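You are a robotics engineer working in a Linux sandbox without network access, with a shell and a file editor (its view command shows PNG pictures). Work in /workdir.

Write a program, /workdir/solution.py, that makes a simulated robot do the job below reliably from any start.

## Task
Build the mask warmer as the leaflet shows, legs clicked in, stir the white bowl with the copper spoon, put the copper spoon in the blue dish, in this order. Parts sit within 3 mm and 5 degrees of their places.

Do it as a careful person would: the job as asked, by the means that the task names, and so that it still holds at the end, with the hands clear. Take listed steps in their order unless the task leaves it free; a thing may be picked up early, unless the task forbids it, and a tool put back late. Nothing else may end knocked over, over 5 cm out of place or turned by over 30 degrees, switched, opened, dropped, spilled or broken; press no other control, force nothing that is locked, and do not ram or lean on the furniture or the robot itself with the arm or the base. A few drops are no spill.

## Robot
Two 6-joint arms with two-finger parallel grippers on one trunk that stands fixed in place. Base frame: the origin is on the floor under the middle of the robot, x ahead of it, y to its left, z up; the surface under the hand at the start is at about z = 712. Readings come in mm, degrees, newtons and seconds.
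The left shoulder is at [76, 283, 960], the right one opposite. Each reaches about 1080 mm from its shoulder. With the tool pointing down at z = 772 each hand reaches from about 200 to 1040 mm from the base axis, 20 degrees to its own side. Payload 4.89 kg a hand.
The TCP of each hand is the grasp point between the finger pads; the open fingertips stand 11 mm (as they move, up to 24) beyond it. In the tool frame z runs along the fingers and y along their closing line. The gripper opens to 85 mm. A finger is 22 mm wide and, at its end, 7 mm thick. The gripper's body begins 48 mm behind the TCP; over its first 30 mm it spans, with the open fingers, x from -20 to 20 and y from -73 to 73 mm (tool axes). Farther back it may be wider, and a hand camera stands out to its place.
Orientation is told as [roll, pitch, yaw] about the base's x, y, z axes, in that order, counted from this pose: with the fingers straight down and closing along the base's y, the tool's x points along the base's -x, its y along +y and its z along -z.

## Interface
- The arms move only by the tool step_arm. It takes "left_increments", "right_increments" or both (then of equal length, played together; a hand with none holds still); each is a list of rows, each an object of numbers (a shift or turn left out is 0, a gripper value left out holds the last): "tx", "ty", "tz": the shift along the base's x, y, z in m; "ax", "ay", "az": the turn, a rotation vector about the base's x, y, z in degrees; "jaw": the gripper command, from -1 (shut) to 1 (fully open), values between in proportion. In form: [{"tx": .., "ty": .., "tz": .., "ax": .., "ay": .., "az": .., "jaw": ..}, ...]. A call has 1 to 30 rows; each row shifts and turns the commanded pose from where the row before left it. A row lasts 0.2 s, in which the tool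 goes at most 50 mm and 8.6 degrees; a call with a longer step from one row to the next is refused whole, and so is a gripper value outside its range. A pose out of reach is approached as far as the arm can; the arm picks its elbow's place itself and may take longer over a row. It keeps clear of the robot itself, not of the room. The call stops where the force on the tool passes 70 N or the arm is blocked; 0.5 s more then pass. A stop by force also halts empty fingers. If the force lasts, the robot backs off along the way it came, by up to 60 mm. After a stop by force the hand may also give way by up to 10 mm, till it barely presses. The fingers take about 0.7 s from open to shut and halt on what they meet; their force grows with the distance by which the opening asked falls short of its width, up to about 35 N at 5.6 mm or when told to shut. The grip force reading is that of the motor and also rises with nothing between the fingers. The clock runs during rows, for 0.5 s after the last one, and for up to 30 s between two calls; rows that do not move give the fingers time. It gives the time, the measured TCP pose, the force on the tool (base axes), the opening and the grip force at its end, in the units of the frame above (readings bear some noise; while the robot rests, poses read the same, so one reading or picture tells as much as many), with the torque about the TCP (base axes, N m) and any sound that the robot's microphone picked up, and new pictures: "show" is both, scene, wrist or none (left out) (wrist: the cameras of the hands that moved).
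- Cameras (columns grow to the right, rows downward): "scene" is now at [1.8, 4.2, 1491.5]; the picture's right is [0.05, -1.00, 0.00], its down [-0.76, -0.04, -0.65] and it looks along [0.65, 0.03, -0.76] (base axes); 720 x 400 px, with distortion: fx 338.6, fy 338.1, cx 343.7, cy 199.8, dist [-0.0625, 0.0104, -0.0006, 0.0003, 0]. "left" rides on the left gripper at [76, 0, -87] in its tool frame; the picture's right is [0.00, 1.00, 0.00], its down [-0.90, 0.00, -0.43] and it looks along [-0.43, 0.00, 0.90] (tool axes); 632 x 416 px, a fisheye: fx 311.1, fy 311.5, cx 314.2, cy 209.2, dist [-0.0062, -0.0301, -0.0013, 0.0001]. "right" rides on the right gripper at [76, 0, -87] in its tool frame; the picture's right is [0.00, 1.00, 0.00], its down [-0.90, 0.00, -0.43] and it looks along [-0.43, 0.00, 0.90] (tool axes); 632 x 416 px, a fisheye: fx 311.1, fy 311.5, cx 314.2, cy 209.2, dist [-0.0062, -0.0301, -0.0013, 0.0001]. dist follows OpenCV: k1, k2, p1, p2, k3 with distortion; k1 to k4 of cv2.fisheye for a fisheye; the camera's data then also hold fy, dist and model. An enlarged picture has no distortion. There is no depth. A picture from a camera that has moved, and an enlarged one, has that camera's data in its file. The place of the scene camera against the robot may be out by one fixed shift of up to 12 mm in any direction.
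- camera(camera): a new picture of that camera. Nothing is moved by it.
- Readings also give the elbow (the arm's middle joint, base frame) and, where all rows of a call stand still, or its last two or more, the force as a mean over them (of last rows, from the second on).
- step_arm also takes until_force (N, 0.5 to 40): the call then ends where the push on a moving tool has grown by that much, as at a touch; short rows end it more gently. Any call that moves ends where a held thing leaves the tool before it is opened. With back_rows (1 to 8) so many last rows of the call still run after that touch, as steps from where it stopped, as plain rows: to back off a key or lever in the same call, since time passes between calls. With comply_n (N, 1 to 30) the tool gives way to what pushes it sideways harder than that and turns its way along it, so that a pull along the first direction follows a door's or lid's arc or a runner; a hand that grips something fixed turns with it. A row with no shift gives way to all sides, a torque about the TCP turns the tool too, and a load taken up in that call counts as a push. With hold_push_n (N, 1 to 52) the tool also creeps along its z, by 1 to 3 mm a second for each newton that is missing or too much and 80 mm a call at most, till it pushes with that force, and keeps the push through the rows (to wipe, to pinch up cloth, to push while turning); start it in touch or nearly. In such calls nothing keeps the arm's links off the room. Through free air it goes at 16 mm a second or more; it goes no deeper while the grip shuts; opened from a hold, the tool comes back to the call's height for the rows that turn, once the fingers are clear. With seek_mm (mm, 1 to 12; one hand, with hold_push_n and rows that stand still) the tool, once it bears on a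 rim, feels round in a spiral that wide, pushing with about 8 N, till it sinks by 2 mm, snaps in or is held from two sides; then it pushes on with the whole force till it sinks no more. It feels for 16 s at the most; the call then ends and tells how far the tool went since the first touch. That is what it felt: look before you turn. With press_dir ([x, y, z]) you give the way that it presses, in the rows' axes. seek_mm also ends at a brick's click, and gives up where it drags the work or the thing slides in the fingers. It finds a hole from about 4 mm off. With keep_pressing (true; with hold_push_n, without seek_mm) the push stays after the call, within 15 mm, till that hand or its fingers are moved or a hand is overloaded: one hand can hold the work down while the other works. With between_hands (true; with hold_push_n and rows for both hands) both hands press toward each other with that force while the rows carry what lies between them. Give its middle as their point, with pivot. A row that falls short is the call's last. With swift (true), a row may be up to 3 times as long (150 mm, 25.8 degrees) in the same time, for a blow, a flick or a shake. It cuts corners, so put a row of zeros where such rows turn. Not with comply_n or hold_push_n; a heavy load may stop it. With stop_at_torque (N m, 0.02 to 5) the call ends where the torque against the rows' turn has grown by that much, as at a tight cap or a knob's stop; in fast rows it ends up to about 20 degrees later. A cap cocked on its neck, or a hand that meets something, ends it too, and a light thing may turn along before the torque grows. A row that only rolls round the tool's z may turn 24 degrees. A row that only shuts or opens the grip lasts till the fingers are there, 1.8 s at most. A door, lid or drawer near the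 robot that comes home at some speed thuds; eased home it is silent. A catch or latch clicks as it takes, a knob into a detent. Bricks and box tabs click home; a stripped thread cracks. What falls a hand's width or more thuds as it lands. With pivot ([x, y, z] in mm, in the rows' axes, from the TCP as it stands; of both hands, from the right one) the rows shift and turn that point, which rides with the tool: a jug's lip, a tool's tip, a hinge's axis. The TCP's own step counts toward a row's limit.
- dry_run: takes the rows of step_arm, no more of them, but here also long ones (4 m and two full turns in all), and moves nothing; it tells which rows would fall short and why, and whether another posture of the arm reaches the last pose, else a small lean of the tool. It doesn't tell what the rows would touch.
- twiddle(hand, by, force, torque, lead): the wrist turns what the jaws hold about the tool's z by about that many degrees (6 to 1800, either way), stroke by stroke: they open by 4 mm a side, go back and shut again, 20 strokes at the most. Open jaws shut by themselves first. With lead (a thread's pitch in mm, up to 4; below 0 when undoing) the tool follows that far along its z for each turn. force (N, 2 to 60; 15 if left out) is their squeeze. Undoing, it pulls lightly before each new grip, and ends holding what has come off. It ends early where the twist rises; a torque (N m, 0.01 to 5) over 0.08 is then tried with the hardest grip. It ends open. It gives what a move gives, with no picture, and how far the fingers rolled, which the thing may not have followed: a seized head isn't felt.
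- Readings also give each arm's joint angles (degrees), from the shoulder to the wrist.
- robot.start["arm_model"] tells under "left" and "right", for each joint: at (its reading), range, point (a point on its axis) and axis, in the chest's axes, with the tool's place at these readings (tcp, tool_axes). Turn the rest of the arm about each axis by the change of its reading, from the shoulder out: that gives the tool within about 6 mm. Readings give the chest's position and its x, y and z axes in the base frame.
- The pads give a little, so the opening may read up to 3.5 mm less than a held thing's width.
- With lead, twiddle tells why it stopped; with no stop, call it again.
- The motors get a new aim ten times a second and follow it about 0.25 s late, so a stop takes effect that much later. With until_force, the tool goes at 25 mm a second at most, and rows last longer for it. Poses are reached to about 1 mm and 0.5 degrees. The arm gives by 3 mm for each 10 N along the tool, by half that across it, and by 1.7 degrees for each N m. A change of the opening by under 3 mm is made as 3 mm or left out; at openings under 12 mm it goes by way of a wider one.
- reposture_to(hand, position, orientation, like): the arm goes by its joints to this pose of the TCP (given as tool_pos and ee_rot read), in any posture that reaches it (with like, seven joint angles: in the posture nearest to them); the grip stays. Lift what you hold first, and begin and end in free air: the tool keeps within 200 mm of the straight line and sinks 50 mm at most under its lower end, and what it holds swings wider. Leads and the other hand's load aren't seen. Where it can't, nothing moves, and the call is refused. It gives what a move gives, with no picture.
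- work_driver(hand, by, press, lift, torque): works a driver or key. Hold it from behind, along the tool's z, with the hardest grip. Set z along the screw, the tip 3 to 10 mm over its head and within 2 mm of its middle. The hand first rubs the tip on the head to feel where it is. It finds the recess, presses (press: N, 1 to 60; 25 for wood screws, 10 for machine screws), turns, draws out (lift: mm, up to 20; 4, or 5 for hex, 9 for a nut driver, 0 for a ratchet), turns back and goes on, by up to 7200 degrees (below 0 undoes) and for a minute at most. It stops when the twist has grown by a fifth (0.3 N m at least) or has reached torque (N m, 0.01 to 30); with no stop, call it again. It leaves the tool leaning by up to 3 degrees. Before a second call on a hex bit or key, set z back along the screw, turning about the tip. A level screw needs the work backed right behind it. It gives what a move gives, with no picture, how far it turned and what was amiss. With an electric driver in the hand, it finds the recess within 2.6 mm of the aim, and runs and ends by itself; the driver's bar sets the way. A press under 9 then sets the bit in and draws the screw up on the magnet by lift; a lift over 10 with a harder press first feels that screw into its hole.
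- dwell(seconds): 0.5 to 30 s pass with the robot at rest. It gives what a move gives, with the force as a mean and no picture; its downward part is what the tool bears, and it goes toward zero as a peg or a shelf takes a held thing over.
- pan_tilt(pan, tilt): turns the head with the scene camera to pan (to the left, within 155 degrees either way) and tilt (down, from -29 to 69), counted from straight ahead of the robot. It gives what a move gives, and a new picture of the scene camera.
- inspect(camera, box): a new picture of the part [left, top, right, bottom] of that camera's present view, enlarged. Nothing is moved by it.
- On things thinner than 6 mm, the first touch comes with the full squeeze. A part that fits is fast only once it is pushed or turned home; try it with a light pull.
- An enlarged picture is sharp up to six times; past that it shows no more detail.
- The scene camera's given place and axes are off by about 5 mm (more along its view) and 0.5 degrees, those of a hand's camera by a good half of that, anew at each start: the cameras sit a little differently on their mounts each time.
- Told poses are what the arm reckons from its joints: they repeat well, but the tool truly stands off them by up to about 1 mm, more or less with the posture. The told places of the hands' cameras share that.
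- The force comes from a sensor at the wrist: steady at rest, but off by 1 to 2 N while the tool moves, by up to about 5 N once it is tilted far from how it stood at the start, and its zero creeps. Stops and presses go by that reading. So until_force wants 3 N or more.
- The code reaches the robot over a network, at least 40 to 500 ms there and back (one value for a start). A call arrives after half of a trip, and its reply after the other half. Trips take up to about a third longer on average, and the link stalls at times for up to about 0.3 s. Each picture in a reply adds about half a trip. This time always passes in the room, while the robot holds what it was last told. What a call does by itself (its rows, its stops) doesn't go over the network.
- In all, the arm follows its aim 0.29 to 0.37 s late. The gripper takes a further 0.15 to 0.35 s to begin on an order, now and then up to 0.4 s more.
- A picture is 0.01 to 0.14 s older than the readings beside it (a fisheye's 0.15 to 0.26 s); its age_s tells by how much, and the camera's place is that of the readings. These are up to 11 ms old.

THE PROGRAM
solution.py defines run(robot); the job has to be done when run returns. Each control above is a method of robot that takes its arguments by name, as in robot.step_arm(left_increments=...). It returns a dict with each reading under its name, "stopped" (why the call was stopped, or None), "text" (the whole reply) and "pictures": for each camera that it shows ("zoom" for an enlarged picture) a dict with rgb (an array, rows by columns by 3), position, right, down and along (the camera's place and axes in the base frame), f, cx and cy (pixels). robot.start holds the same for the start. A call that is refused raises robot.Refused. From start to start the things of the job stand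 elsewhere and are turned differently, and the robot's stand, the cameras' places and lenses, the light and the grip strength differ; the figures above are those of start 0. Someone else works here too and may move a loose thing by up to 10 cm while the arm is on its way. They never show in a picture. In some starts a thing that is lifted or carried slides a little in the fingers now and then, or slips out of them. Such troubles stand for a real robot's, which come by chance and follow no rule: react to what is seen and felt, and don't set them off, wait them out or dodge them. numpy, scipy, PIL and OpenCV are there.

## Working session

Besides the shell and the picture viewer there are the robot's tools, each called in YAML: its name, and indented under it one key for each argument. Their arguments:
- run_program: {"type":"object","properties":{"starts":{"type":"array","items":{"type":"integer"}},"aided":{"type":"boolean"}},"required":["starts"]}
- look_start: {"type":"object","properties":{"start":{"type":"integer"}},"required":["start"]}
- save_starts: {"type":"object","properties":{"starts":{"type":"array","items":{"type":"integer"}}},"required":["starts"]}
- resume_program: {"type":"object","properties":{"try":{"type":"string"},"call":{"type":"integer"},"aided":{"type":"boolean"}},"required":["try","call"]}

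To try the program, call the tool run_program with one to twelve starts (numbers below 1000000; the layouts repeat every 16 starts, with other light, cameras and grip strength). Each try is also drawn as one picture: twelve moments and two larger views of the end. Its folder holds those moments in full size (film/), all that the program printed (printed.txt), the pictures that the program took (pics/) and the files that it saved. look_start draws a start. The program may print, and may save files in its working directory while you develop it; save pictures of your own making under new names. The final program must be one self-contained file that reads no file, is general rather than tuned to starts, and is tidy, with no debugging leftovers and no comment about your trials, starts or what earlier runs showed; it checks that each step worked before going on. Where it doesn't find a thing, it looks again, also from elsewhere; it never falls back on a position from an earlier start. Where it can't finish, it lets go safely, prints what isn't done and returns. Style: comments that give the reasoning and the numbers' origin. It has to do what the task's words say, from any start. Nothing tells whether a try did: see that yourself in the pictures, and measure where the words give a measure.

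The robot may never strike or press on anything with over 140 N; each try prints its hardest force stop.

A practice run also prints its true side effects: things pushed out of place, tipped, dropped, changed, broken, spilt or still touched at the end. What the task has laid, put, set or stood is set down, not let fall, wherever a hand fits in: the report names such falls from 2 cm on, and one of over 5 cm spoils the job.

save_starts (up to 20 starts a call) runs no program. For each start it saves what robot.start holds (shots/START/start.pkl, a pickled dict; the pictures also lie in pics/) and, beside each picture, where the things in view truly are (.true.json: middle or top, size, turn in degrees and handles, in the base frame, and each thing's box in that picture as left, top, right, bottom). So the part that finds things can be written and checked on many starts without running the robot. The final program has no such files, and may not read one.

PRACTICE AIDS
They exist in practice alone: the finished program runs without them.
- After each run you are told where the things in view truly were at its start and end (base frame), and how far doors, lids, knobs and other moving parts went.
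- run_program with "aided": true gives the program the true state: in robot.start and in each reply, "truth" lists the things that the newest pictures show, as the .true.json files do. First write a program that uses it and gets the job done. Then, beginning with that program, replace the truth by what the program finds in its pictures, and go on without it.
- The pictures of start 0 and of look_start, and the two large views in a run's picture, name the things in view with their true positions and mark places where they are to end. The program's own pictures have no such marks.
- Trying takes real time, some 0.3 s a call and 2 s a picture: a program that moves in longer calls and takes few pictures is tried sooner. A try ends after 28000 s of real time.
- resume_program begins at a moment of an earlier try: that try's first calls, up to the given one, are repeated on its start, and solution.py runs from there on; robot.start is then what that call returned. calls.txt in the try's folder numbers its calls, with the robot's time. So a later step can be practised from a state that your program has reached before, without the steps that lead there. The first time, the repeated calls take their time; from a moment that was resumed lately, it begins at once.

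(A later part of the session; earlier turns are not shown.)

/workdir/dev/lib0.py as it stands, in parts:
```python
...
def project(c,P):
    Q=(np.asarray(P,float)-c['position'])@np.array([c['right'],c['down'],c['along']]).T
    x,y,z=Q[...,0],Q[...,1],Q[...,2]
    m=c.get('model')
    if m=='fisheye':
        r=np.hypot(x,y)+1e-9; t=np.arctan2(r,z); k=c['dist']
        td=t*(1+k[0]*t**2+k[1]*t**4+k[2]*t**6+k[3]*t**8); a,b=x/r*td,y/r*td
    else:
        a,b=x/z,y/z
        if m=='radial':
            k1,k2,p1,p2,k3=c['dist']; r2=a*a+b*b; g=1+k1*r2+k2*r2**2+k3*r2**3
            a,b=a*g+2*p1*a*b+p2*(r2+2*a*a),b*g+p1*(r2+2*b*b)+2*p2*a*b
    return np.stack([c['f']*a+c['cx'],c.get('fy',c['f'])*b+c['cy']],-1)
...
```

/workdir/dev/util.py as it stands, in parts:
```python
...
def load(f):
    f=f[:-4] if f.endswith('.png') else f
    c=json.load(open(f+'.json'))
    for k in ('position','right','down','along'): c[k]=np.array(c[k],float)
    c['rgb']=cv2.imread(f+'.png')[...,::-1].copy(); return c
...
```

run_program:
  starts: [16,18,21,22,27,29]
  aided: true

```text
start 16: the program ran to its end; ended at 62 s after 48 calls; force stops 0; side effects: none; picture: runs/008_start16/film.png
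truly, at the start (base frame, mm): red candle cup middle [580.0, -33.0, 727.0], turned 127.0 degrees; beeswax candle middle [462.0, -5.0, 732.0], turned 83.0 degrees; warming plate middle [963.0, 150.0, 721.0], turned 45.0 degrees; white bowl middle [645.0, -150.0, 744.0], turned -42.0 degrees; brass leg middle [901.0, 318.0, 765.0], turned -69.0 degrees; brass leg middle [854.0, 300.0, 765.0], turned -69.0 degrees; brass leg middle [808.0, 282.0, 765.0], turned -69.0 degrees; brass leg middle [761.0, 263.0, 765.0], turned -69.0 degrees; copper spoon middle [648.0, 102.0, 720.0], turned 61.0 degrees; blue dish top [536.0, -241.0, 715.0], turned -39.0 degrees; blue dish middle [536.0, -241.0, 719.0], turned -39.0 degrees; leg block middle [831.0, 291.0, 722.0], turned -159.0 degrees; warmer base middle [768.0, -4.0, 722.0], turned -135.0 degrees; wrapped shea bar middle [446.0, -333.0, 722.0], turned -127.0 degrees; flat oil bottle middle [512.0, -389.0, 721.0], turned -55.0 degrees; honey tin middle [383.0, -276.0, 722.0], turned -135.0 degrees
truly, at the end (base frame, mm): red candle cup middle [580.0, -33.0, 727.0], turned 127.0 degrees; beeswax candle middle [462.0, -5.0, 732.0], turned 83.0 degrees; warming plate middle [963.0, 150.0, 721.0], turned 45.0 degrees; white bowl middle [645.0, -150.0, 744.0], turned -42.0 degrees; brass leg middle [761.0, 263.0, 765.0], turned -69.0 degrees; copper spoon middle [648.0, 102.0, 720.0], turned 61.0 degrees; blue dish top [536.0, -241.0, 715.0], turned -39.0 degrees; blue dish middle [536.0, -241.0, 719.0], turned -39.0 degrees; honey tin middle [383.0, -276.0, 722.0], turned -135.0 degrees; wrapped shea bar middle [446.0, -333.0, 722.0], turned -127.0 degrees; flat oil bottle middle [512.0, -389.0, 721.0], turned -55.0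 degrees; pink gift box inner wall middle [366.0, -420.0, 713.0], turned to 0.0 degrees (shut 90.0, open 0.0); pink gift box wall top middle [347.0, -439.0, 713.0], turned to -0.0 degrees (shut 90.0, open 0.0); pink gift box right front ear middle [251.0, -379.0, 713.0], turned to -0.0 degrees (shut 90.0, open 0.0); pink gift box front wall middle [328.0, -459.0, 713.0], turned to -0.0 degrees (shut 90.0, open 0.0); warmer base middle [768.0, -4.0, 722.0], turned -135.0 degrees
truly, parts that move: pink gift box left side turns from 90 (shut) to 0 (open) degrees: 0 at the start, 0 to 0 on the way, 0 at the end; pink gift box left back ear turns from 90 (shut) to 0 (open) degrees: 0 at the start, 0 to 0 on the way, 0 at the end; pink gift box inner wall turns from 90 (shut) to 0 (open) degrees: 0 at the start, 0 to 0 on the way, 0 at the end; pink gift box wall top turns from 90 (shut) to 0 (open) degrees: -0 at the start, -0 to -0 on the way, -0 at the end; pink gift box right front ear turns from 90 (shut) to 0 (open) degrees: -0 at the start, -0 to -0 on the way, -0 at the end; pink gift box front wall turns from 90 (shut) to 0 (open) degrees: -0 at the start, -0 to -0 on the way, -0 at the end

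start 18: the program ran to its end; ended at 55 s after 48 calls; force stops 0; side effects: none; picture: runs/008_start18/film.png
truly, at the start (base frame, mm): red candle cup middle [446.0, -98.0, 727.0], turned 139.0 degrees; beeswax candle middle [385.0, -167.0, 732.0], turned -36.0 degrees; warming plate middle [898.0, 80.0, 721.0], turned 164.0 degrees; white bowl middle [536.0, -250.0, 744.0], turned -60.0 degrees; brass leg middle [775.0, 164.0, 765.0], turned -61.0 degrees; brass leg middle [731.0, 141.0, 765.0], turned -61.0 degrees; brass leg middle [687.0, 117.0, 765.0], turned -61.0 degrees; brass leg middle [643.0, 93.0, 765.0], turned -61.0 degrees; copper spoon middle [533.0, 0.0, 720.0], turned 87.0 degrees; blue dish top [372.0, -305.0, 715.0], turned -40.0 degrees; leaflet middle [767.0, -386.0, 845.0], turned -142.0 degrees; second window handle middle [697.0, -758.0, 1077.0], turned to 0.0 degrees (shut 0.0, open 90.0); leg block middle [709.0, 129.0, 722.0], turned -151.0 degrees; flat oil bottle middle [406.0, -495.0, 721.0], turned -55.0 degrees; blue dish middle [372.0, -305.0, 719.0], turned -40.0 degrees; wrapped shea bar middle [340.0, -439.0, 722.0], turned -127.0 degrees
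truly, at the end (base frame, mm): red candle cup middle [446.0, -98.0, 727.0], turned 139.0 degrees; beeswax candle middle [385.0, -167.0, 732.0], turned -36.0 degrees; warming plate middle [898.0, 80.0, 721.0], turned 164.0 degrees; white bowl middle [536.0, -250.0, 744.0], turned -60.0 degrees; brass leg middle [775.0, 164.0, 765.0], turned -61.0 degrees; brass leg middle [731.0, 141.0, 765.0], turned -61.0 degrees; brass leg middle [687.0, 117.0, 765.0], turned -61.0 degrees; brass leg middle [643.0, 93.0, 765.0], turned -61.0 degrees; copper spoon middle [533.0, 0.0, 720.0], turned 87.0 degrees; blue dish top [372.0, -305.0, 715.0], turned -40.0 degrees; blue dish middle [372.0, -305.0, 719.0], turned -40.0 degrees; honey tin middle [277.0, -382.0, 722.0], turned -135.0 degrees; wrapped shea bar middle [340.0, -439.0, 722.0], turned -127.0 degrees; flat oil bottle middle [406.0, -495.0, 721.0], turned -55.0 degrees; pink gift box inner wall middle [260.0, -526.0, 713.0], turned to 0.0 degrees (shut 90.0, open 0.0); pink gift box right front ear middle [145.0, -485.0, 713.0], turned to -0.0 degrees (shut 90.0, open 0.0)
truly, parts that move: second window handle turns from 0 (shut) to 90 (open) degrees: 0 at the start, 0 to 0 on the way, 0 at the end; pink gift box left front ear turns from 90 (shut) to 0 (open) degrees: -0 at the start, -0 to -0 on the way, -0 at the end; pink gift box inner wall turns from 90 (shut) to 0 (open) degrees: 0 at the start, 0 to 0 on the way, 0 at the end; pink gift box right front ear turns from 90 (shut) to 0 (open) degrees: -0 at the start, -0 to -0 on the way, -0 at the end

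start 21: the program ran to its end; ended at 74 s after 48 calls; force stops 0; side effects: none; picture: runs/008_start21/film.png
truly, at the start (base frame, mm): red candle cup middle [396.0, -48.0, 727.0], turned 104.0 degrees; beeswax candle middle [502.0, 161.0, 732.0], turned 141.0 degrees; warming plate middle [808.0, 85.0, 721.0], turned -137.0 degrees; white bowl middle [537.0, -183.0, 744.0], turned 62.0 degrees; brass leg middle [781.0, 356.0, 765.0], turned -25.0 degrees; brass leg middle [760.0, 311.0, 765.0], turned -25.0 degrees; brass leg middle [739.0, 265.0, 765.0], turned -25.0 degrees; brass leg middle [718.0, 220.0, 765.0], turned -25.0 degrees; copper spoon middle [557.0, 87.0, 720.0], turned 44.0 degrees; blue dish top [386.0, -249.0, 715.0], turned -41.0 degrees; warmer base middle [626.0, -4.0, 722.0], turned -135.0 degrees; leaflet middle [857.0, -153.0, 845.0], turned -136.0 degrees; leg block middle [749.0, 288.0, 722.0], turned -115.0 degrees; blue dish middle [386.0, -249.0, 719.0], turned -41.0 degrees
truly, at the end (base frame, mm): red candle cup middle [396.0, -48.0, 727.0], turned 104.0 degrees; beeswax candle middle [502.0, 161.0, 732.0], turned 141.0 degrees; warming plate middle [808.0, 85.0, 721.0], turned -137.0 degrees; white bowl middle [537.0, -183.0, 744.0], turned 62.0 degrees; brass leg middle [718.0, 220.0, 765.0], turned -25.0 degrees; copper spoon middle [557.0, 87.0, 720.0], turned 44.0 degrees; blue dish top [386.0, -249.0, 715.0], turned -41.0 degrees; blue dish middle [386.0, -249.0, 719.0], turned -41.0 degrees; honey tin middle [241.0, -276.0, 722.0], turned -135.0 degrees; wrapped shea bar middle [305.0, -333.0, 722.0], turned -127.0 degrees; flat oil bottle middle [371.0, -389.0, 721.0], turned -55.0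 degrees; pink gift box inner wall middle [225.0, -420.0, 713.0], turned to 0.0 degrees (shut 90.0, open 0.0); pink gift box wall top middle [206.0, -439.0, 713.0], turned to -0.0 degrees (shut 90.0, open 0.0); second window handle middle [661.0, -652.0, 1077.0], turned to 0.0 degrees (shut 0.0, open 90.0); pink gift box front wall middle [186.0, -459.0, 713.0], turned to -0.0 degrees (shut 90.0, open 0.0); warmer base middle [626.0, -4.0, 722.0], turned -135.0 degrees
truly, parts that move: second window handle turns from 0 (shut) to 90 (open) degrees: 0 at the start, 0 to 0 on the way, 0 at the end; second window sash turns from 0 (shut) to 80 (open) degrees: 0 at the start, 0 to 0 on the way, 0 at the end; pink gift box left front ear turns from 90 (shut) to 0 (open) degrees: -0 at the start, -0 to -0 on the way, -0 at the end; pink gift box inner wall turns from 90 (shut) to 0 (open) degrees: 0 at the start, 0 to 0 on the way, 0 at the end; pink gift box wall top turns from 90 (shut) to 0 (open) degrees: -0 at the start, -0 to -0 on the way, -0 at the end; pink gift box front wall turns from 90 (shut) to 0 (open) degrees: -0 at the start, -0 to -0 on the way, -0 at the end

start 22: the program ran to its end; ended at 58 s after 48 calls; force stops 0; side effects: none; picture: runs/008_start22/film.png
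truly, at the start (base frame, mm): red candle cup middle [394.0, -53.0, 727.0], turned -57.0 degrees; beeswax candle middle [433.0, 25.0, 732.0], turned 4.0 degrees; warming plate middle [803.0, 92.0, 721.0], turned -146.0 degrees; white bowl middle [547.0, -179.0, 744.0], turned 115.0 degrees; brass leg middle [767.0, 299.0, 765.0], turned -31.0 degrees; brass leg middle [741.0, 256.0, 765.0], turned -31.0 degrees; brass leg middle [715.0, 213.0, 765.0], turned -31.0 degrees; brass leg middle [690.0, 170.0, 765.0], turned -31.0 degrees; copper spoon middle [578.0, 76.0, 720.0], turned 41.0 degrees; blue dish top [367.0, -253.0, 715.0], turned -43.0 degrees; leaflet middle [783.0, -269.0, 845.0], turned -129.0 degrees; leg block middle [728.0, 234.0, 722.0], turned -121.0 degrees; second window handle middle [696.0, -688.0, 1077.0], turned to 0.0 degrees (shut 0.0, open 90.0); warmer base middle [662.0, -40.0, 722.0], turned -135.0 degrees; blue dish middle [367.0, -253.0, 719.0], turned -43.0 degrees; flat oil bottle middle [406.0, -424.0, 721.0], turned -55.0 degrees
truly, at the end (base frame, mm): red candle cup middle [394.0, -53.0, 727.0], turned -57.0 degrees; beeswax candle middle [433.0, 25.0, 732.0], turned 4.0 degrees; warming plate middle [803.0, 92.0, 721.0], turned -146.0 degrees; white bowl middle [547.0, -179.0, 744.0], turned 115.0 degrees; brass leg middle [690.0, 170.0, 765.0], turned -31.0 degrees; copper spoon middle [578.0, 76.0, 720.0], turned 41.0 degrees; blue dish top [367.0, -253.0, 715.0], turned -43.0 degrees; blue dish middle [367.0, -253.0, 719.0], turned -43.0 degrees; honey tin middle [276.0, -312.0, 722.0], turned -135.0 degrees; wrapped shea bar middle [340.0, -368.0, 722.0], turned -127.0 degrees; flat oil bottle middle [406.0, -424.0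, 721.0], turned -55.0 degrees; pink gift box inner wall middle [260.0, -456.0, 713.0], turned to 0.0 degrees (shut 90.0, open 0.0); pink gift box right front ear middle [145.0, -415.0, 713.0], turned to -0.0 degrees (shut 90.0, open 0.0); pink gift box wall top middle [241.0, -475.0, 713.0], turned to -0.0 degrees (shut 90.0, open 0.0); pink gift box front wall middle [222.0, -494.0, 713.0], turned to -0.0 degrees (shut 90.0, open 0.0); second window handle middle [696.0, -688.0, 1077.0], turned to 0.0 degrees (shut 0.0, open 90.0)
truly, parts that move: second window handle turns from 0 (shut) to 90 (open) degrees: 0 at the start, 0 to 0 on the way, 0 at the end; pink gift box left front ear turns from 90 (shut) to 0 (open) degrees: -0 at the start, -0 to -0 on the way, -0 at the end; pink gift box left side turns from 90 (shut) to 0 (open) degrees: 0 at the start, 0 to 0 on the way, 0 at the end; pink gift box inner wall turns from 90 (shut) to 0 (open) degrees: 0 at the start, 0 to 0 on the way, 0 at the end; pink gift box right front ear turns from 90 (shut) to 0 (open) degrees: -0 at the start, -0 to -0 on the way, -0 at the end; pink gift box wall top turns from 90 (shut) to 0 (open) degrees: -0 at the start, -0 to -0 on the way, -0 at the end; pink gift box front wall turns from 90 (shut) to 0 (open) degrees: -0 at the start, -0 to -0 on the way, -0 at the end

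start 27: the program ran to its end; ended at 56 s after 48 calls; force stops 0; side effects: none; picture: runs/008_start27/film.png
truly, at the start (base frame, mm): red candle cup middle [701.0, 137.0, 727.0], turned 115.0 degrees; beeswax candle middle [605.0, -158.0, 732.0], turned 97.0 degrees; warming plate middle [1019.0, 161.0, 721.0], turned -64.0 degrees; white bowl middle [717.0, -220.0, 744.0], turned -47.0 degrees; brass leg middle [881.0, 272.0, 765.0], turned -52.0 degrees; brass leg middle [841.0, 242.0, 765.0], turned -52.0 degrees; brass leg middle [802.0, 211.0, 765.0], turned -52.0 degrees; brass leg middle [762.0, 181.0, 765.0], turned -52.0 degrees; copper spoon middle [572.0, -8.0, 720.0], turned -143.0 degrees; blue dish top [488.0, -209.0, 715.0], turned -43.0 degrees; blue dish middle [488.0, -209.0, 719.0], turned -43.0 degrees; honey tin middle [383.0, -276.0, 722.0], turned -135.0 degrees; wrapped shea bar middle [446.0, -333.0, 722.0], turned -127.0 degrees; flat oil bottle middle [512.0, -389.0, 721.0], turned -55.0 degrees; leg block middle [821.0, 226.0, 722.0], turned -142.0 degrees; warmer base middle [768.0, -4.0, 722.0], turned -135.0 degrees
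truly, at the end (base frame, mm): red candle cup middle [701.0, 137.0, 727.0], turned 115.0 degrees; beeswax candle middle [605.0, -158.0, 732.0], turned 97.0 degrees; warming plate middle [1019.0, 161.0, 721.0], turned -64.0 degrees; white bowl middle [717.0, -220.0, 744.0], turned -47.0 degrees; brass leg middle [881.0, 272.0, 765.0], turned -52.0 degrees; brass leg middle [841.0, 242.0, 765.0], turned -52.0 degrees; brass leg middle [802.0, 211.0, 765.0], turned -52.0 degrees; brass leg middle [762.0, 181.0, 765.0], turned -52.0 degrees; copper spoon middle [572.0, -8.0, 720.0], turned -143.0 degrees; blue dish top [488.0, -209.0, 715.0], turned -43.0 degrees; blue dish middle [488.0, -209.0, 719.0], turned -43.0 degrees; honey tin middle [383.0, -276.0, 722.0], turned -135.0 degrees; wrapped shea bar middle [446.0, -333.0, 722.0], turned -127.0 degrees; flat oil bottle middle [512.0, -389.0, 721.0], turned -55.0 degrees; pink gift box inner wall middle [366.0, -420.0, 713.0], turned to 0.0 degrees (shut 90.0, open 0.0); pink gift box right front ear middle [251.0, -379.0, 713.0], turned to -0.0 degrees (shut 90.0, open 0.0)
truly, parts that move: pink gift box left side turns from 90 (shut) to 0 (open) degrees: 0 at the start, 0 to 0 on the way, 0 at the end; pink gift box left back ear turns from 90 (shut) to 0 (open) degrees: 0 at the start, 0 to 0 on the way, 0 at the end; pink gift box inner wall turns from 90 (shut) to 0 (open) degrees: 0 at the start, 0 to 0 on the way, 0 at the end; pink gift box right front ear turns from 90 (shut) to 0 (open) degrees: -0 at the start, -0 to -0 on the way, -0 at the end

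start 29: the program ran to its end; ended at 58 s after 48 calls; force stops 0; side effects: none; picture: runs/008_start29/film.png
truly, at the start (base frame, mm): red candle cup middle [586.0, -27.0, 727.0], turned -84.0 degrees; beeswax candle middle [579.0, -226.0, 732.0], turned -135.0 degrees; warming plate middle [957.0, 68.0, 721.0], turned -103.0 degrees; white bowl middle [702.0, -264.0, 744.0], turned -30.0 degrees; brass leg middle [871.0, 288.0, 765.0], turned -25.0 degrees; brass leg middle [850.0, 243.0, 765.0], turned -25.0 degrees; brass leg middle [828.0, 197.0, 765.0], turned -25.0 degrees; brass leg middle [807.0, 152.0, 765.0], turned -25.0 degrees; copper spoon middle [684.0, 79.0, 720.0], turned 176.0 degrees; blue dish top [495.0, -288.0, 715.0], turned -52.0 degrees; blue dish middle [495.0, -288.0, 719.0], turned -52.0 degrees; wrapped shea bar middle [446.0, -404.0, 722.0], turned -127.0 degrees; flat oil bottle middle [512.0, -460.0, 721.0], turned -55.0 degrees; honey tin middle [383.0, -347.0, 722.0], turned -135.0 degrees; warmer base middle [768.0, -75.0, 722.0], turned -135.0 degrees; pink gift box inner wall middle [366.0, -491.0, 713.0], turned to 0.0 degrees (shut 90.0, open 0.0)
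truly, at the end (base frame, mm): red candle cup middle [586.0, -27.0, 727.0], turned -84.0 degrees; beeswax candle middle [579.0, -226.0, 732.0], turned -135.0 degrees; warming plate middle [957.0, 68.0, 721.0], turned -103.0 degrees; white bowl middle [702.0, -264.0, 744.0], turned -30.0 degrees; brass leg middle [850.0, 243.0, 765.0], turned -25.0 degrees; brass leg middle [828.0, 197.0, 765.0], turned -25.0 degrees; brass leg middle [807.0, 152.0, 765.0], turned -25.0 degrees; copper spoon middle [684.0, 79.0, 720.0], turned 176.0 degrees; blue dish top [495.0, -288.0, 715.0], turned -52.0 degrees; blue dish middle [495.0, -288.0, 719.0], turned -52.0 degrees; honey tin middle [383.0, -347.0, 722.0], turned -135.0 degrees; wrapped shea bar middle [446.0, -404.0, 722.0], turned -127.0 degrees; flat oil bottle middle [512.0, -460.0, 721.0], turned -55.0 degrees; pink gift box inner wall middle [366.0, -491.0, 713.0], turned to 0.0 degrees (shut 90.0, open 0.0); pink gift box wall top middle [347.0, -510.0, 713.0], turned to -0.0 degrees (shut 90.0, open 0.0); pink gift box right front ear middle [251.0, -450.0, 713.0], turned to -0.0 degrees (shut 90.0, open 0.0)
truly, parts that move: pink gift box inner wall turns from 90 (shut) to 0 (open) degrees: 0 at the start, 0 to 0 on the way, 0 at the end; pink gift box left side turns from 90 (shut) to 0 (open) degrees: 0 at the start, 0 to 0 on the way, 0 at the end; pink gift box left front ear turns from 90 (shut) to 0 (open) degrees: -0 at the start, -0 to -0 on the way, -0 at the end; pink gift box front wall turns from 90 (shut) to 0 (open) degrees: -0 at the start, -0 to -0 on the way, -0 at the end; pink gift box wall top turns from 90 (shut) to 0 (open) degrees: -0 at the start, -0 to -0 on the way, -0 at the end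; pink gift box right front ear turns from 90 (shut) to 0 (open) degrees: -0 at the start, -0 to -0 on the way, -0 at the end
```

```bash
cd /workdir/dev; cat > p1_geom.py <<'E'
import itertools

import cv2
import numpy as np
from scipy.optimize import least_squares
from scipy.spatial.transform import Rotation


# ------------------------------------------------------------------ poses
# A pose is a 4x4 matrix, in mm, in the base frame unless it is said otherwise.

UP = np.array([0.0, 0.0, 1.0])
inv = np.linalg.inv
norm = np.linalg.norm


def turn(vector):
    """Rotation matrix of a rotation vector in degrees."""
    return Rotation.from_rotvec(np.asarray(vector, float), degrees=True).as_matrix()


def turn_vector(R):
    return Rotation.from_matrix(R[:3, :3]).as_rotvec(degrees=True)


def pose(place=(0, 0, 0), R=np.eye(3)):
    T = np.eye(4)
    T[:3, :3], T[:3, 3] = R, place
    return T


def flat(x, y, z, yaw=0.0):
    return pose((x, y, z), turn(yaw * UP))


def raised(T, height):
    return pose(height * UP) @ T


def nudged(T, d):
    """T shifted by d[:3] and turned about its own origin by d[3:] (degrees)."""
    return pose(T[:3, 3] + d[:3], turn(d[3:]) @ T[:3, :3])


def apply(T, points):
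    return np.asarray(points, float) @ T[:3, :3].T + T[:3, 3]


def heading(vector):
    return np.degrees(np.arctan2(vector[1], vector[0]))


def tilt(T):
    """Angle between a part's own up and the vertical."""
    return np.degrees(np.arccos(np.clip(T[2, 2], -1, 1)))


def apart(A, B):
    """Level distance between two poses."""
    return norm(A[:2, 3] - B[:2, 3])


def wrap(angle, period=360):
    return (angle + period / 2) % period - period / 2

E
cat > p2_shapes.py <<'E'

# ------------------------------------------------------------------ shapes
# The parts are found by their edges, which hold up under any light. Each shape has its
# origin in the middle of its underside. The sizes were measured in enlarged pictures.

def line(*corners, step=3.0):
    """Points along a chain of corners, each with its direction."""
    rows = []
    for a, b in itertools.pairwise(np.array(corners, float)):
        count = max(1, round(norm(b - a) / step))
        share = (np.arange(count)[:, None] + 0.5) / count
        rows.append(np.hstack([a + share * (b - a), np.tile((b - a) / norm(b - a), (count, 1))]))
    return np.vstack(rows)


def circle(radius, z, x=0.0, y=0.0):
    a = np.linspace(0, 2 * np.pi, int(np.clip(3 * radius, 20, 90)), endpoint=False)
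    c, s = np.cos(a), np.sin(a)
    return np.column_stack([x + radius * c, y + radius * s, z + 0 * a, -s, c, 0 * a])


def oblong(x, y, z, corner=0.0):
    """A rectangle of these half sizes with rounded corners."""
    angles = np.radians(np.linspace(0, 90, 5 if corner else 1))
    ring = [(sx * (x - corner) + corner * np.cos(a + k * np.pi / 2),
             sy * (y - corner) + corner * np.sin(a + k * np.pi / 2), z)
            for k, (sx, sy) in enumerate([(1, 1), (-1, 1), (-1, -1), (1, -1)]) for a in angles]
    return line(*ring, ring[0])


class Box:
    def __init__(self, low, high):
        self.low, self.high = np.minimum(low, high), np.maximum(low, high)

    def crossed(self, start, way):
        a, b = (self.low - start) / way, (self.high - start) / way
        enter, leave = np.minimum(a, b).max(1), np.maximum(a, b).min(1)
        return np.maximum(enter, 0) < np.minimum(leave, 1)


class Tube:
    """An upright tube, solid if its inner radius is 0."""

    def __init__(self, inner, outer, low, high):
        self.inner, self.outer, self.low, self.high = inner, outer, low, high

    def crossed(self, start, way):
        ends = np.clip((np.array([[self.low], [self.high]]) - start[:, 2]) / way[:, 2], 0, 1)
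        first, last = ends.min(0), ends.max(0)
        nearest = -(start[:, :2] * way[:, :2]).sum(1) / (way[:, :2] ** 2).sum(1)
        radii = [norm(start[:, :2] + t[:, None] * way[:, :2], axis=1)
                 for t in (first, last, np.clip(nearest, first, last))]
        return (first < last) & (radii[2] < self.outer) & (np.maximum(*radii[:2]) >= self.inner)


class Shape:
    """edges: points with directions. solids: what hides edges. walls: round walls, whose outline
    depends on the viewpoint, as (radius, z) below and above. period: the turn after which it
    looks the same (0 if round). colour: a test, and points where it should hold."""

    def __init__(self, name, edges, solids=(), walls=(), period=0, colour=None, patch=None):
        self.name, self.edges = name, np.vstack(edges)
        self.solids, self.walls, self.period = solids, walls, period
        self.colour, self.patch = colour, patch
        self.radius = norm(self.edges[:, :2], axis=1).max()
        self.height = self.edges[:, 2].max()

    def outline(self, T, eye):
        """The edges as seen from the point eye, in the shape's own frame."""
        eye = apply(inv(T), eye)
        rows = [self.edges]
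        for (r0, z0), (r1, z1) in self.walls:
            slope = (r1 - r0) / (z1 - z0)
            reach = (r0 + slope * (eye[2] - z0)) / max(norm(eye[:2]), 1e-6)
            if abs(reach) < 1:
                for side in (-1, 1):
                    a = np.arctan2(eye[1], eye[0]) + side * np.arccos(reach)
                    out = np.array([np.cos(a), np.sin(a), 0])
                    rows.append(line(r0 * out + z0 * UP, r1 * out + z1 * UP, step=2.0))
        return np.vstack(rows)


def disc(inner, outer, z):
    return np.vstack([circle(r, z)[::3, :3] for r in np.linspace(inner, outer, 3)])


def is_red(hue, saturation, light):
    return (abs(wrap(hue - 2)) < 17) & (saturation > 0.45)


def is_yellow(hue, saturation, light):
    return (abs(hue - 46) < 12) & (saturation > 0.36) & (light > 0.85)


def is_blue(hue, saturation, light):
    return (abs(hue - 212) < 25) & (saturation > 0.2)


def is_dark(hue, saturation, light):
    return light < 0.7


def is_copper(hue, saturation, light):
    return (abs(hue - 20) < 13) & (saturation > 0.5)


SOCKETS = [(x, y) for x in (-52, 52) for y in (-52, 52)]
SLOTS = [(x, 0) for x in (-75, -25, 25, 75)]
BASE = Shape("base", [oblong(75, 75, 20), circle(25, 20)] + [circle(4.5, 20, *s) for s in SOCKETS],
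             [Box((-74, -74, 0), (74, 74, 19.5))], period=90,
             colour=is_dark, patch=disc(35, 65, 20))
BLOCK = Shape("leg block", [oblong(100, 25, 20)], [Box((-99, -24, 0), (99, 24, 19.5))], period=180,
              colour=is_dark, patch=oblong(92, 18, 20)[::2, :3])
CUP = Shape("cup", [circle(24, 30), circle(21, 30), circle(24, 0)], [Tube(21.5, 23.5, 0, 29.5)],
            [((24, 0), (24, 30))], colour=is_red, patch=disc(17, 22, 30))
CANDLE = Shape("candle", [circle(18.7, 35.5), circle(18.7, 0)], [Tube(0, 18.3, 0, 35)],
               [((18.7, 0), (18.7, 35))], colour=is_yellow, patch=disc(5, 14, 36))
LEG = Shape("leg", [circle(7, 77), circle(7, 11)], [Tube(0, 6.7, 11, 76.5), Tube(0, 3.2, 77, 89)],
            [((7, 11), (7, 77))])
PLATE = Shape("plate", [oblong(70, 70, 4), circle(20, 4), circle(57, 18), circle(54, 18)]
              + [circle(4.5, 4, *s) for s in SOCKETS],
              [Box((-69, -69, 0), (69, 69, 3.5)), Tube(54.5, 56.5, 4, 17.5)], period=90)
BOWL = Shape("bowl", [circle(61, 63), circle(56, 63), circle(52, 1)],
             [Tube(0, 51.5, 0, 30), Tube(52, 55, 30, 58), Tube(56.5, 60.5, 58, 62.5)],
             [((52, 2), (58, 58))])
DISH = Shape("dish", [oblong(107, 37, 13, 18)], [Box((-100, -30, 0), (100, 30, 3))], period=180,
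             colour=is_blue, patch=oblong(80, 15, 5)[::2, :3])
# One side of the spoon, from the end of its handle to the tip of its bowl: x, half width, z.
SPOON_SIDE = np.array([
    (-87.5, 0, 2), (-82, 6, 3), (-70, 6.3, 5), (-40, 4.8, 10), (-5, 2.8, 15), (5, 2.3, 15), (32, 2, 8),
    (35, 7, 8), (43, 13, 8), (53, 16, 8), (62, 16.3, 8), (73, 13.5, 8), (82, 8.5, 8), (87.5, 0, 8)])
SPOON = Shape("spoon", [line(*SPOON_SIDE), line(*SPOON_SIDE * (1, -1, 1))], period=360,
              colour=is_copper, patch=np.vstack([line((-75, 0, 4), (0, 0, 15))[:, :3],
                                                 disc(4, 11, 6) + (60, 0, 0)]))


def fingertip(gap):
    """How far the fingertips stand beyond the TCP: the linkage swings them on an arc."""
    return np.interp(gap, [0, 14, 25, 37, 48, 60, 85], [23.9, 24.4, 24.0, 22.8, 21.2, 18.8, 11.1])


def hand_solids(gap):
    """The gripper in the tool frame, a little oversize, for masking it in its camera's pictures."""
    tip, half = fingertip(gap), gap / 2
    solids = [Box((-40, -48, -120), (40, 48, -62))]
    for s in (-1, 1):
        solids += [Box((-13, s * (half - 0.7), tip - 40), (13, s * (half + 10), tip + 2)),
                   Box((-11, s * half, tip - 40), (11, s * (half + 17), tip - 5)),
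                   Box((-21, s * (half - 1), tip - 60), (21, s * (half + 24), tip - 38)),
                   Box((-21, s * 5, -85), (21, s * 76, tip - 56))]
    return solids

E
cat > p3_vision.py <<'E'

# ------------------------------------------------------------------ pictures

class View:
    """A picture with its camera. blockers: (pose, solids) of what rides with that camera."""

    def __init__(self, picture, blockers=()):
        self.picture, self.blockers = picture, list(blockers)
        self.rgb = np.asarray(picture["rgb"], np.float32)
        axes = np.column_stack([picture[k] for k in ("right", "down", "along")])
        self.camera = pose(picture["position"], axes)
        # In logarithms an edge is as strong in shade as in the sun; the 20 keeps the grain down.
        self.logs = np.log(cv2.GaussianBlur(self.rgb, (0, 0), 0.8) + 20)

    def project(self, points):
        c = self.picture
        x, y, z = np.moveaxis(apply(inv(self.camera), points), -1, 0)
        if c.get("model") == "fisheye":
            r = np.hypot(x, y) + 1e-9
            a = np.arctan2(r, z)
            scale = np.where(a < 1.05, a * np.polyval([*c["dist"][::-1], 1], a * a), 9) / r
        else:
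            scale = 1 / np.maximum(z, 1e-3)
            if c.get("model") == "radial":
                # Only for aiming enlargements, so the tiny tangential terms are left out.
                scale = scale * np.polyval([c["dist"][1], c["dist"][0], 1], (x * x + y * y) * scale ** 2)
        return np.stack([c["f"] * x * scale + c["cx"], c.get("fy", c["f"]) * y * scale + c["cy"]], -1)

    def inside(self, pixels, border=3):
        return ((pixels >= border) & (pixels < np.array(self.rgb.shape[1::-1]) - border)).all(-1)

    def sees(self, points, blockers=()):
        """Which points are in the picture and not behind one of the solids."""
        eye = self.camera[:3, 3]
        seen = self.inside(self.project(points))
        starts = points + 0.8 * (eye - points) / norm(eye - points, axis=1, keepdims=True)
        for T, solids in [*self.blockers, *blockers]:
            start = apply(inv(T), starts)
            way = apply(inv(T), eye) - start + 1e-7
            for solid in solids:
                seen &= ~solid.crossed(start, way)
        return seen

    def pixel(self, point):
        """The size of a pixel at that point, in mm."""
        return norm(point - self.camera[:3, 3]) / self.picture["f"]

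    def hues(self, pixels):
        """Hue, saturation, and brightness against the picture's middle one, at these pixels."""
        hsv = cv2.cvtColor(sample(self.rgb, pixels), cv2.COLOR_RGB2HSV)
        return hsv[..., 0], hsv[..., 1], hsv[..., 2] / np.median(self.rgb[::4, ::4].max(2))


def sample(image, pixels):
    return cv2.remap(image, np.clip(pixels, -9, 9999).astype(np.float32), None, cv2.INTER_LINEAR,
                     borderMode=cv2.BORDER_REPLICATE)


def edge_matches(view, shape, T, window, others=()):
    """For each visible edge point of the shape at T, the picture's edge within window mm of it.
    Gives the points (shape frame), the edges' pixels, their normals, and whether one was found."""
    rows = shape.outline(T, view.camera[:3, 3])
    rows = rows[view.sees(apply(T, rows[:, :3]), [(T, shape.solids), *others])]
    if not len(rows):
        return np.zeros((0, 3)), np.zeros((0, 2)), np.zeros((0, 2)), np.zeros(0, bool)
    pixels = view.project(apply(T, rows[:, :3]))
    along = view.project(apply(T, rows[:, :3] + 0.1 * rows[:, 3:])) - pixels
    along /= norm(along, axis=1, keepdims=True) + 1e-12
    normal = along[:, ::-1] * (1, -1)
    span = max(2.0, window / view.pixel(T[:3, 3]))
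    offsets = np.arange(-np.ceil(span) - 2, np.ceil(span) + 2.1, 0.5)
    across = pixels[:, None] + offsets[:, None] * normal[:, None]
    profile = np.mean([sample(view.logs, across + k * along[:, None]) for k in (-1.5, 0, 1.5)], 0)
    slope = norm(profile[:, 2:] - profile[:, :-2], axis=2)
    before, here, after, offsets = slope[:, :-2], slope[:, 1:-1], slope[:, 2:], offsets[2:-2]
    # The table's grain and soft shadows stay under 0.02 a pixel. Of several edges a strong,
    # near one is taken.
    peak = (here >= before) & (here > after) & (here > 0.02) & (abs(offsets) <= span)
    merit = peak * np.sqrt(here) * np.exp(-(offsets / span) ** 2)
    index = np.arange(len(rows)), merit.argmax(1)
    curve = np.minimum(before[index] - 2 * here[index] + after[index], -1e-9)
    offset = offsets[index[1]] + np.clip(0.25 * (before[index] - after[index]) / curve, -0.5, 0.5)
    return rows[:, :3], pixels + offset[:, None] * normal, normal, merit.max(1) > 0


def misses(view, T, matches):
    """How far, in pixels, the shape at T lies from the edges that were matched."""
    points, edges, normal, found = matches
    return ((view.project(apply(T, points[found])) - edges[found]) * normal[found]).sum(1)


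def agreement(view, shape, T, others=()):
    """The share of the shape's visible edge points that lie on an edge, and their number."""
    matches = edge_matches(view, shape, T, 1.0, others)
    close = abs(misses(view, T, matches)) < max(1.2, 0.5 / view.pixel(T[:3, 3]))
    return close.sum() / max(1, len(matches[0])), len(matches[0])


def fit(views, shape, T, freedom, others=(), windows=(4, 2, 1, 1)):
    """Draws the shape from T onto the pictures' edges. freedom holds the ways in which it may
    move, one a row, each as long as such a move is likely to be."""
    freedom = np.array(freedom, float)
    x = np.zeros(len(freedom))
    for window in windows:
        matches = [edge_matches(v, shape, nudged(T, x @ freedom), window, others) for v in views]
        scales = [max(0.6, window / 4 / v.pixel(T[:3, 3])) for v in views]

        def residuals(x):
            moved = nudged(T, x @ freedom)
            return np.concatenate([misses(v, moved, m) / s for v, m, s in zip(views, matches, scales)] + [x])

        x = least_squares(residuals, x, loss="cauchy", max_nfev=25).x
    return nudged(T, x @ freedom)


def on_table(shape, shift=10.0):
    """The freedom of a thing that stands: it slides, and turns unless it is round."""
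    return np.diag([shift, shift, 0, 0, 0, 6])[[0, 1, 5] if shape.period else [0, 1]]


def colour_share(view, shape, T, others=()):
    if shape.colour is None:
        return 1.0
    points = apply(T, shape.patch)
    points = points[view.sees(points, others)]
    return shape.colour(*view.hues(view.project(points)[None])).mean() if len(points) else 0.0


def search(view, shape, centre, reach, cell, count=4):
    """The likeliest poses of a shape that stands at the height of centre, within reach of it.
    The picture is redrawn as a plan at each height where the shape has edges, and the edges of
    the plan are matched against the shape's, at every place and turn."""
    rim = int(shape.radius / cell) + 2
    ticks = np.arange(-int(reach / cell) - rim, int(reach / cell) + rim + 1) * cell
    grid = np.stack([*np.meshgrid(ticks, ticks), np.zeros((len(ticks),) * 2)], -1) + centre
    rows = shape.edges[(shape.edges[:, 2] > 1.5)]
    levels = np.round(rows[:, 2] / 4)
    smooth = cv2.GaussianBlur(view.logs, (0, 0), max(0.3, 0.35 * cell / view.pixel(centre)))
    plans = {}
    for level in np.unique(levels):
        pixels = view.project(grid + rows[levels == level, 2].mean() * UP)
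        dy, dx = np.gradient(sample(smooth, pixels), axis=(0, 1))
        # Directions as doubled angles, so that light-to-dark and dark-to-light count alike;
        # the strength levels off, so that a faint whole outline beats a bright piece of one.
        weight = view.inside(pixels) / ((dx * dx + dy * dy).sum(2) + 0.04 ** 2)
        plans[level] = [cv2.GaussianBlur(np.float32(weight * part.sum(2)), (0, 0), 0.8)
                        for part in (dx * dx - dy * dy, 2 * dx * dy)]
    if shape.colour:
        pixels = view.project(grid + shape.patch[:, 2].mean() * UP)
        tinted = np.float32(shape.colour(*view.hues(pixels)) & view.inside(pixels))

    def match(plan, points, values):
        stamp = np.zeros((2 * rim + 1,) * 2, np.float32)
        cells = np.round(points[:, :2] / cell).astype(int) + rim
        np.add.at(stamp, (cells[:, 1], cells[:, 0]), values)
        return cv2.matchTemplate(plan, stamp, cv2.TM_CCORR)

    yaws = np.arange(0, shape.period or 1, np.degrees(2 * cell / shape.radius) if shape.period else 1)
    best, best_yaw = -np.inf, 0.0
    for yaw in yaws:
        R = turn(yaw * UP)
        doubled = 2 * (np.arctan2(rows[:, 4], rows[:, 3]) + np.radians(yaw + 90))
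        score = sum(match(plan, rows[levels == level, :3] @ R.T, wave(doubled[levels == level]) / len(rows))
                    for level, pair in plans.items() for plan, wave in zip(pair, (np.cos, np.sin)))
        if shape.colour:
            score = score * (0.3 + 0.7 * match(tinted, shape.patch @ R.T, 1 / len(shape.patch)))
        best, best_yaw = np.maximum(score, best), np.where(score > best, yaw, best_yaw)
    places = grid[rim:-rim, rim:-rim]
    found = []
    for _ in range(count):
        index = np.unravel_index(best.argmax(), best.shape)
        found.append((float(best[index]), flat(*places[index], best_yaw[index])))
        best[norm(places - places[index], axis=2) < 12] = -np.inf
    return found

E
cat > vt.py <<'E'
import pickle,glob,json,time
for f in ('p1_geom','p2_shapes','p3_vision'): exec(open(f'/workdir/dev/{f}.py').read())
LAY=json.load(open('/workdir/dev/layouts.json'))
def logs(pat='008_start*'):
    for d in sorted(glob.glob('/workdir/runs/'+pat)):
        f=glob.glob(d+'/**/log.pkl',recursive=True)
        if f: s=int(d.split('start')[-1]); yield s,LAY[s%16],pickle.load(open(f[0],'rb'))
def mkview(e,fix=None):
    H=pose(e['p'],e['R'])
    if e['tag'] in('scene','tile'): return View(e['pic'])
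    v=View(e['pic'],[(H,hand_solids(e['w']))]); v.hand=H; v.told=v.camera.copy()
    if fix is not None: refit(v,fix)
    return v
def refit(v,fix):
    R=v.hand[:3,:3]; v.camera=nudged(v.told,np.r_[R@fix[:3],R@fix[3:]])
def draw(v,items,scale=1):
    im=cv2.resize(np.uint8(v.rgb)[...,::-1],None,fx=scale,fy=scale,interpolation=cv2.INTER_CUBIC).copy()
    for sh,T,*o in items:
        o=o[0] if o else ()
        m=edge_matches(v,sh,T,1.0,o)
        if not len(m[0]): continue
        px=v.project(apply(T,m[0])); ok=m[3]&(abs(((px-m[1])*m[2]).sum(1))<max(1.2,.5/v.pixel(T[:3,3])))
        for p,k in zip(px,ok): cv2.circle(im,tuple(np.int32(((p+.5)*scale-.5)*4)),4,(0,255,0) if k else (255,0,255),-1,cv2.LINE_AA,2)
    return im
def sheet(ims,cols,out='/tmp/a.png',w=None):
    w=w or ims[0].shape[1]
    a=[cv2.resize(i,(w,int(i.shape[0]*w/i.shape[1])),interpolation=cv2.INTER_AREA) for i in ims]; rows=[]
    for i in range(0,len(a),cols):
        r=a[i:i+cols]; h=max(x.shape[0] for x in r)
        rows.append(np.hstack([np.pad(x,((0,h-x.shape[0]),(0,0),(0,0))) for x in r]+[np.zeros((h,w,3),np.uint8)]*(cols-len(r))))
    cv2.imwrite(out,np.vstack(rows))
def calibrate(views,T,verbose=False):
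    sig=np.array([2,2,2,.25,.25,.25]); x=np.zeros(10); fr=np.diag([10,10,2,0,0,3.])[[0,1,2,5]]
    def state(x):
        for v in views: refit(v,x[:6]*sig)
        return nudged(T,x[6:]@fr)
    own=[fit([v],BASE,search(v,BASE,T[:3,3],15,1.5,1)[0][1],np.diag([10,10,3,.4,.4,3])) for v in views]
    ms=[edge_matches(v,BASE,t,1) for v,t in zip(views,own)]
    own=[t if abs(wrap(heading(t[:,0])-heading(T[:,0])))<45 else t for t in own]
    ms=[(m[0]@turn(90*round(wrap(heading(t[:,0])-heading(T[:,0]))/90)*UP).T,*m[1:]) for m,t in zip(ms,own)]
    def res(x):
        t=state(x); return np.concatenate([misses(v,t,m)/1.5 for v,m in zip(views,ms)]+[x*2])
    x=least_squares(res,x,loss='soft_l1').x; t=state(x)
    if verbose: print('  fix',(x[:6]*sig).round(2),'base',t[:3,3].round(2),round(heading(t[:,0]),2),'rms',[round(float(np.median(abs(misses(v,t,m)))),2) for v,m in zip(views,ms)],[round(agreement(v,BASE,o)[0],2) for v,o in zip(views,own)])
    return x[:6]*sig,t
E
cat > /tmp/m.py <<'E'
exec(open('/workdir/dev/vt.py').read())
ims=[];fixes={}
for s,L,log in logs():
    vs=[mkview(e) for e in log if e['tag']=='cal']
    t0=time.time(); fix,T=calibrate(vs,flat(*L['base'][:2],712,L['base'][2]),True); fixes[s]=fix
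    print(s,L['base'],round(time.time()-t0,1))
    for name,sh in (('cup',CUP),('candle',CANDLE),('plate',PLATE),('bowl',BOWL),('spoon',SPOON),('dish',DISH),('legs',BLOCK)):
        v=mkview([e for e in log if e['tag']==name][0],fix); l=L['block' if name=='legs' else name]
        t0=time.time(); c=search(v,sh,np.r_[l[:2],712],30,1.25,2); t1=time.time()
        T=fit([v],sh,c[0][1],on_table(sh))
        print('   ',name,[round(x[0],2) for x in c],(T[:2,3]-l[:2]).round(1),round(wrap(heading(T[:,0])-l[2],sh.period),1) if sh.period else '',np.round(agreement(v,sh,T),2),round(colour_share(v,sh,T),2),round(t1-t0,1),round(time.time()-t1,1))
        if s==22 and name!='legs': ims.append(draw(v,[(sh,T)]))
pickle.dump(fixes,open('/workdir/dev/fixes.pkl','wb'))
sheet(ims,3)
E
python3 /tmp/m.py
```

```text
  fix [-2.25 -1.34 -0.36  0.05 -0.04 -0.31] base [767.86  -3.97 711.55] -134.68 rms [0.55, 0.39, 0.25, 0.3] [np.float64(0.46), np.float64(0.39), np.float64(0.41), np.float64(0.25)]
16 [768.0, -4.0, -135.0] 0.9
    cup [0.62, 0.33] [ 0.3 -0.1]  [  0.99 199.  ] 0.76 0.0 0.0
    candle [0.45, 0.27] [ 1.2 -1.4]  [  0.76 119.  ] 0.48 0.0 0.0
    plate [0.69, 0.34] [ 0.9 -0.6] 0.4 [  0.7 491. ] 1.0 0.3 0.0
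    bowl [0.7, 0.45] [ 0.5 -0.4]  [  0.56 223.  ] 1.0 0.0 0.0
    spoon [0.56, 0.42] [1.9 4.6] -3.3 [  0.4 124. ] 0.94 2.2 0.0
    dish [0.87, 0.83] [-2.2 -0.2] 0.3 [  0.9 176. ] 1.0 0.6 0.0
    legs [0.49, 0.38] [-0.3 -0. ] 0.7 [  0.93 168.  ] 0.55 0.6 0.0
  fix [ 2.13  4.87  1.19  0.23 -0.12  0.05] base [ 661.1  -110.02  714.97] -134.92 rms [0.5, 0.34, 0.27, 0.21] [np.float64(0.16), np.float64(0.09), np.float64(0.14), np.float64(0.28)]
18 [662, -110, -135] 0.9
    cup [0.62, 0.34] [ 0.7 -0.6]  [  0.82 200.  ] 0.78 0.0 0.0
    candle [0.71, 0.33] [ 2.6 -2.3]  [  0.57 120.  ] 1.0 0.0 0.0
    plate [0.63, 0.3] [ 1.2 -1.4] -0.1 [  0.5 489. ] 1.0 0.3 0.0
    bowl [0.66, 0.42] [ 2.2 -1.7]  [  0.58 229.  ] 1.0 0.0 0.0
    spoon [0.46, 0.37] [1.3 2.6] -0.0 [  0.71 124.  ] 0.49 2.2 0.0
    dish [0.9, 0.8] [ 0.5 -2.2] 0.6 [  0.94 176.  ] 1.0 0.6 0.0
    legs [0.48, 0.45] [-0.7 -0.5] -0.5 [  0.92 168.  ] 0.9 0.6 0.0
  fix [ 0.26 -0.96  2.01  0.02  0.2  -0.26] base [626.71  -3.9  714.23] -134.88 rms [0.4, 0.26, 0.24, 0.22] [np.float64(0.38), np.float64(0.23), np.float64(0.33), np.float64(0.43)]
21 [626.0, -4.0, -135.0] 0.9
    cup [0.59, 0.31] [ 1.6 -0.7]  [  0.86 200.  ] 0.69 0.0 0.0
    candle [0.77, 0.43] [ 2.5 -1.1]  [  0.58 120.  ] 1.0 0.0 0.0
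    plate [0.62, 0.29] [ 0.8 -0.3] 0.0 [  0.55 488.  ] 1.0 0.3 0.0
    bowl [0.71, 0.46] [ 2.9 -0.9]  [  0.59 229.  ] 1.0 0.0 0.0
    spoon [0.57, 0.52] [3.  0.4] -2.4 [  0.57 124.  ] 0.57 2.2 0.0
    dish [0.9, 0.78] [ 0.3 -0.4] 0.3 [  0.91 176.  ] 1.0 0.6 0.0
    legs [0.5, 0.38] [ 0.5 -0.5] 0.3 [  0.9 168. ] 1.0 0.6 0.0
  fix [-1.18 -0.5   1.89  0.35  0.01 -0.34] base [660.92 -39.77 716.21] -134.85 rms [0.48, 0.36, 0.38, 0.44] [np.float64(0.52), np.float64(0.45), np.float64(0.46), np.float64(0.47)]
22 [662.0, -40.0, -135.0] 0.8
    cup [0.64, 0.33] [ 0.4 -0.4]  [  0.73 199.  ] 0.76 0.0 0.0
    candle [0.73, 0.41] [ 1.6 -3. ]  [  0.58 119.  ] 1.0 0.0 0.0
    plate [0.59, 0.31] [ 1.  -1.2] 0.7 [  0.6 493. ] 1.0 0.3 0.0
    bowl [0.65, 0.46] [ 2.4 -2.2]  [  0.61 229.  ] 1.0 0.0 0.0
    spoon [0.65, 0.54] [3.2 0.1] -0.6 [  0.84 124.  ] 0.9 2.2 0.0
    dish [0.92, 0.85] [ 0.6 -1.4] 0.9 [  0.64 176.  ] 1.0 0.6 0.0
    legs [0.39, 0.34] [-0.3 -2.2] 0.3 [  0.9 168. ] 0.92 0.6 0.0
  fix [-2.67 -0.92 -1.14 -0.06 -0.06 -0.7 ] base [768.39  -4.5  711.1 ] -134.82 rms [0.46, 0.38, 0.26, 0.26] [np.float64(0.21), np.float64(0.17), np.float64(0.16), np.float64(0.33)]
27 [768, -4, -135] 0.8
    cup [0.62, 0.26] [ 0.3 -0.7]  [  0.99 199.  ] 0.85 0.0 0.0
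    candle [0.24, 0.23] [ 1.4 -2.2]  [  0.72 120.  ] 0.0 0.0 0.0
    plate [0.68, 0.27] [ 0.6 -0.7] 0.1 [  0.71 491.  ] 1.0 0.3 0.0
    bowl [0.61, 0.44] [-0.1 -0.3]  [  0.63 220.  ] 1.0 0.0 0.0
    spoon [0.64, 0.46] [-1.4 -0.5] 0.3 [  0.62 124.  ] 0.76 2.2 0.0
    dish [0.89, 0.84] [-3.8  2.1] 0.3 [  0.8 176. ] 1.0 0.6 0.0
    legs [0.5, 0.41] [ 0.4 -0.8] -0.1 [  0.91 168.  ] 0.88 0.6 0.0
  fix [-2.24 -2.23  1.52  0.21  0.25 -0.08] base [767.86 -74.44 717.46] -134.85 rms [0.42, 0.3, 0.31, 0.44] [np.float64(0.35), np.float64(0.31), np.float64(0.27), np.float64(0.28)]
29 [768.0, -75.0, -135.0] 0.9
    cup [0.65, 0.35] [ 2.1 -1.1]  [  0.69 199.  ] 0.81 0.0 0.0
    candle [0.18, 0.18] [ 1.9 -2.4]  [  0.57 120.  ] 0.0 0.0 0.0
    plate [0.51, 0.34] [3.3 0.1] 0.5 [3.80e-01 4.91e+02] 1.0 0.3 0.0
    bowl [0.64, 0.46] [ 2.7 -1.1]  [  0.46 226.  ] 1.0 0.0 0.0
    spoon [0.65, 0.53] [ 2.2 -1. ] 1.0 [  0.64 124.  ] 0.84 2.2 0.0
    dish [0.8, 0.72] [ 3.6 -0.8] 0.7 [  0.89 176.  ] 0.84 0.6 0.0
    legs [0.36, 0.35] [-2.9  5.8] -0.0 [  0.62 168.  ] 0.84 0.5 0.0
```

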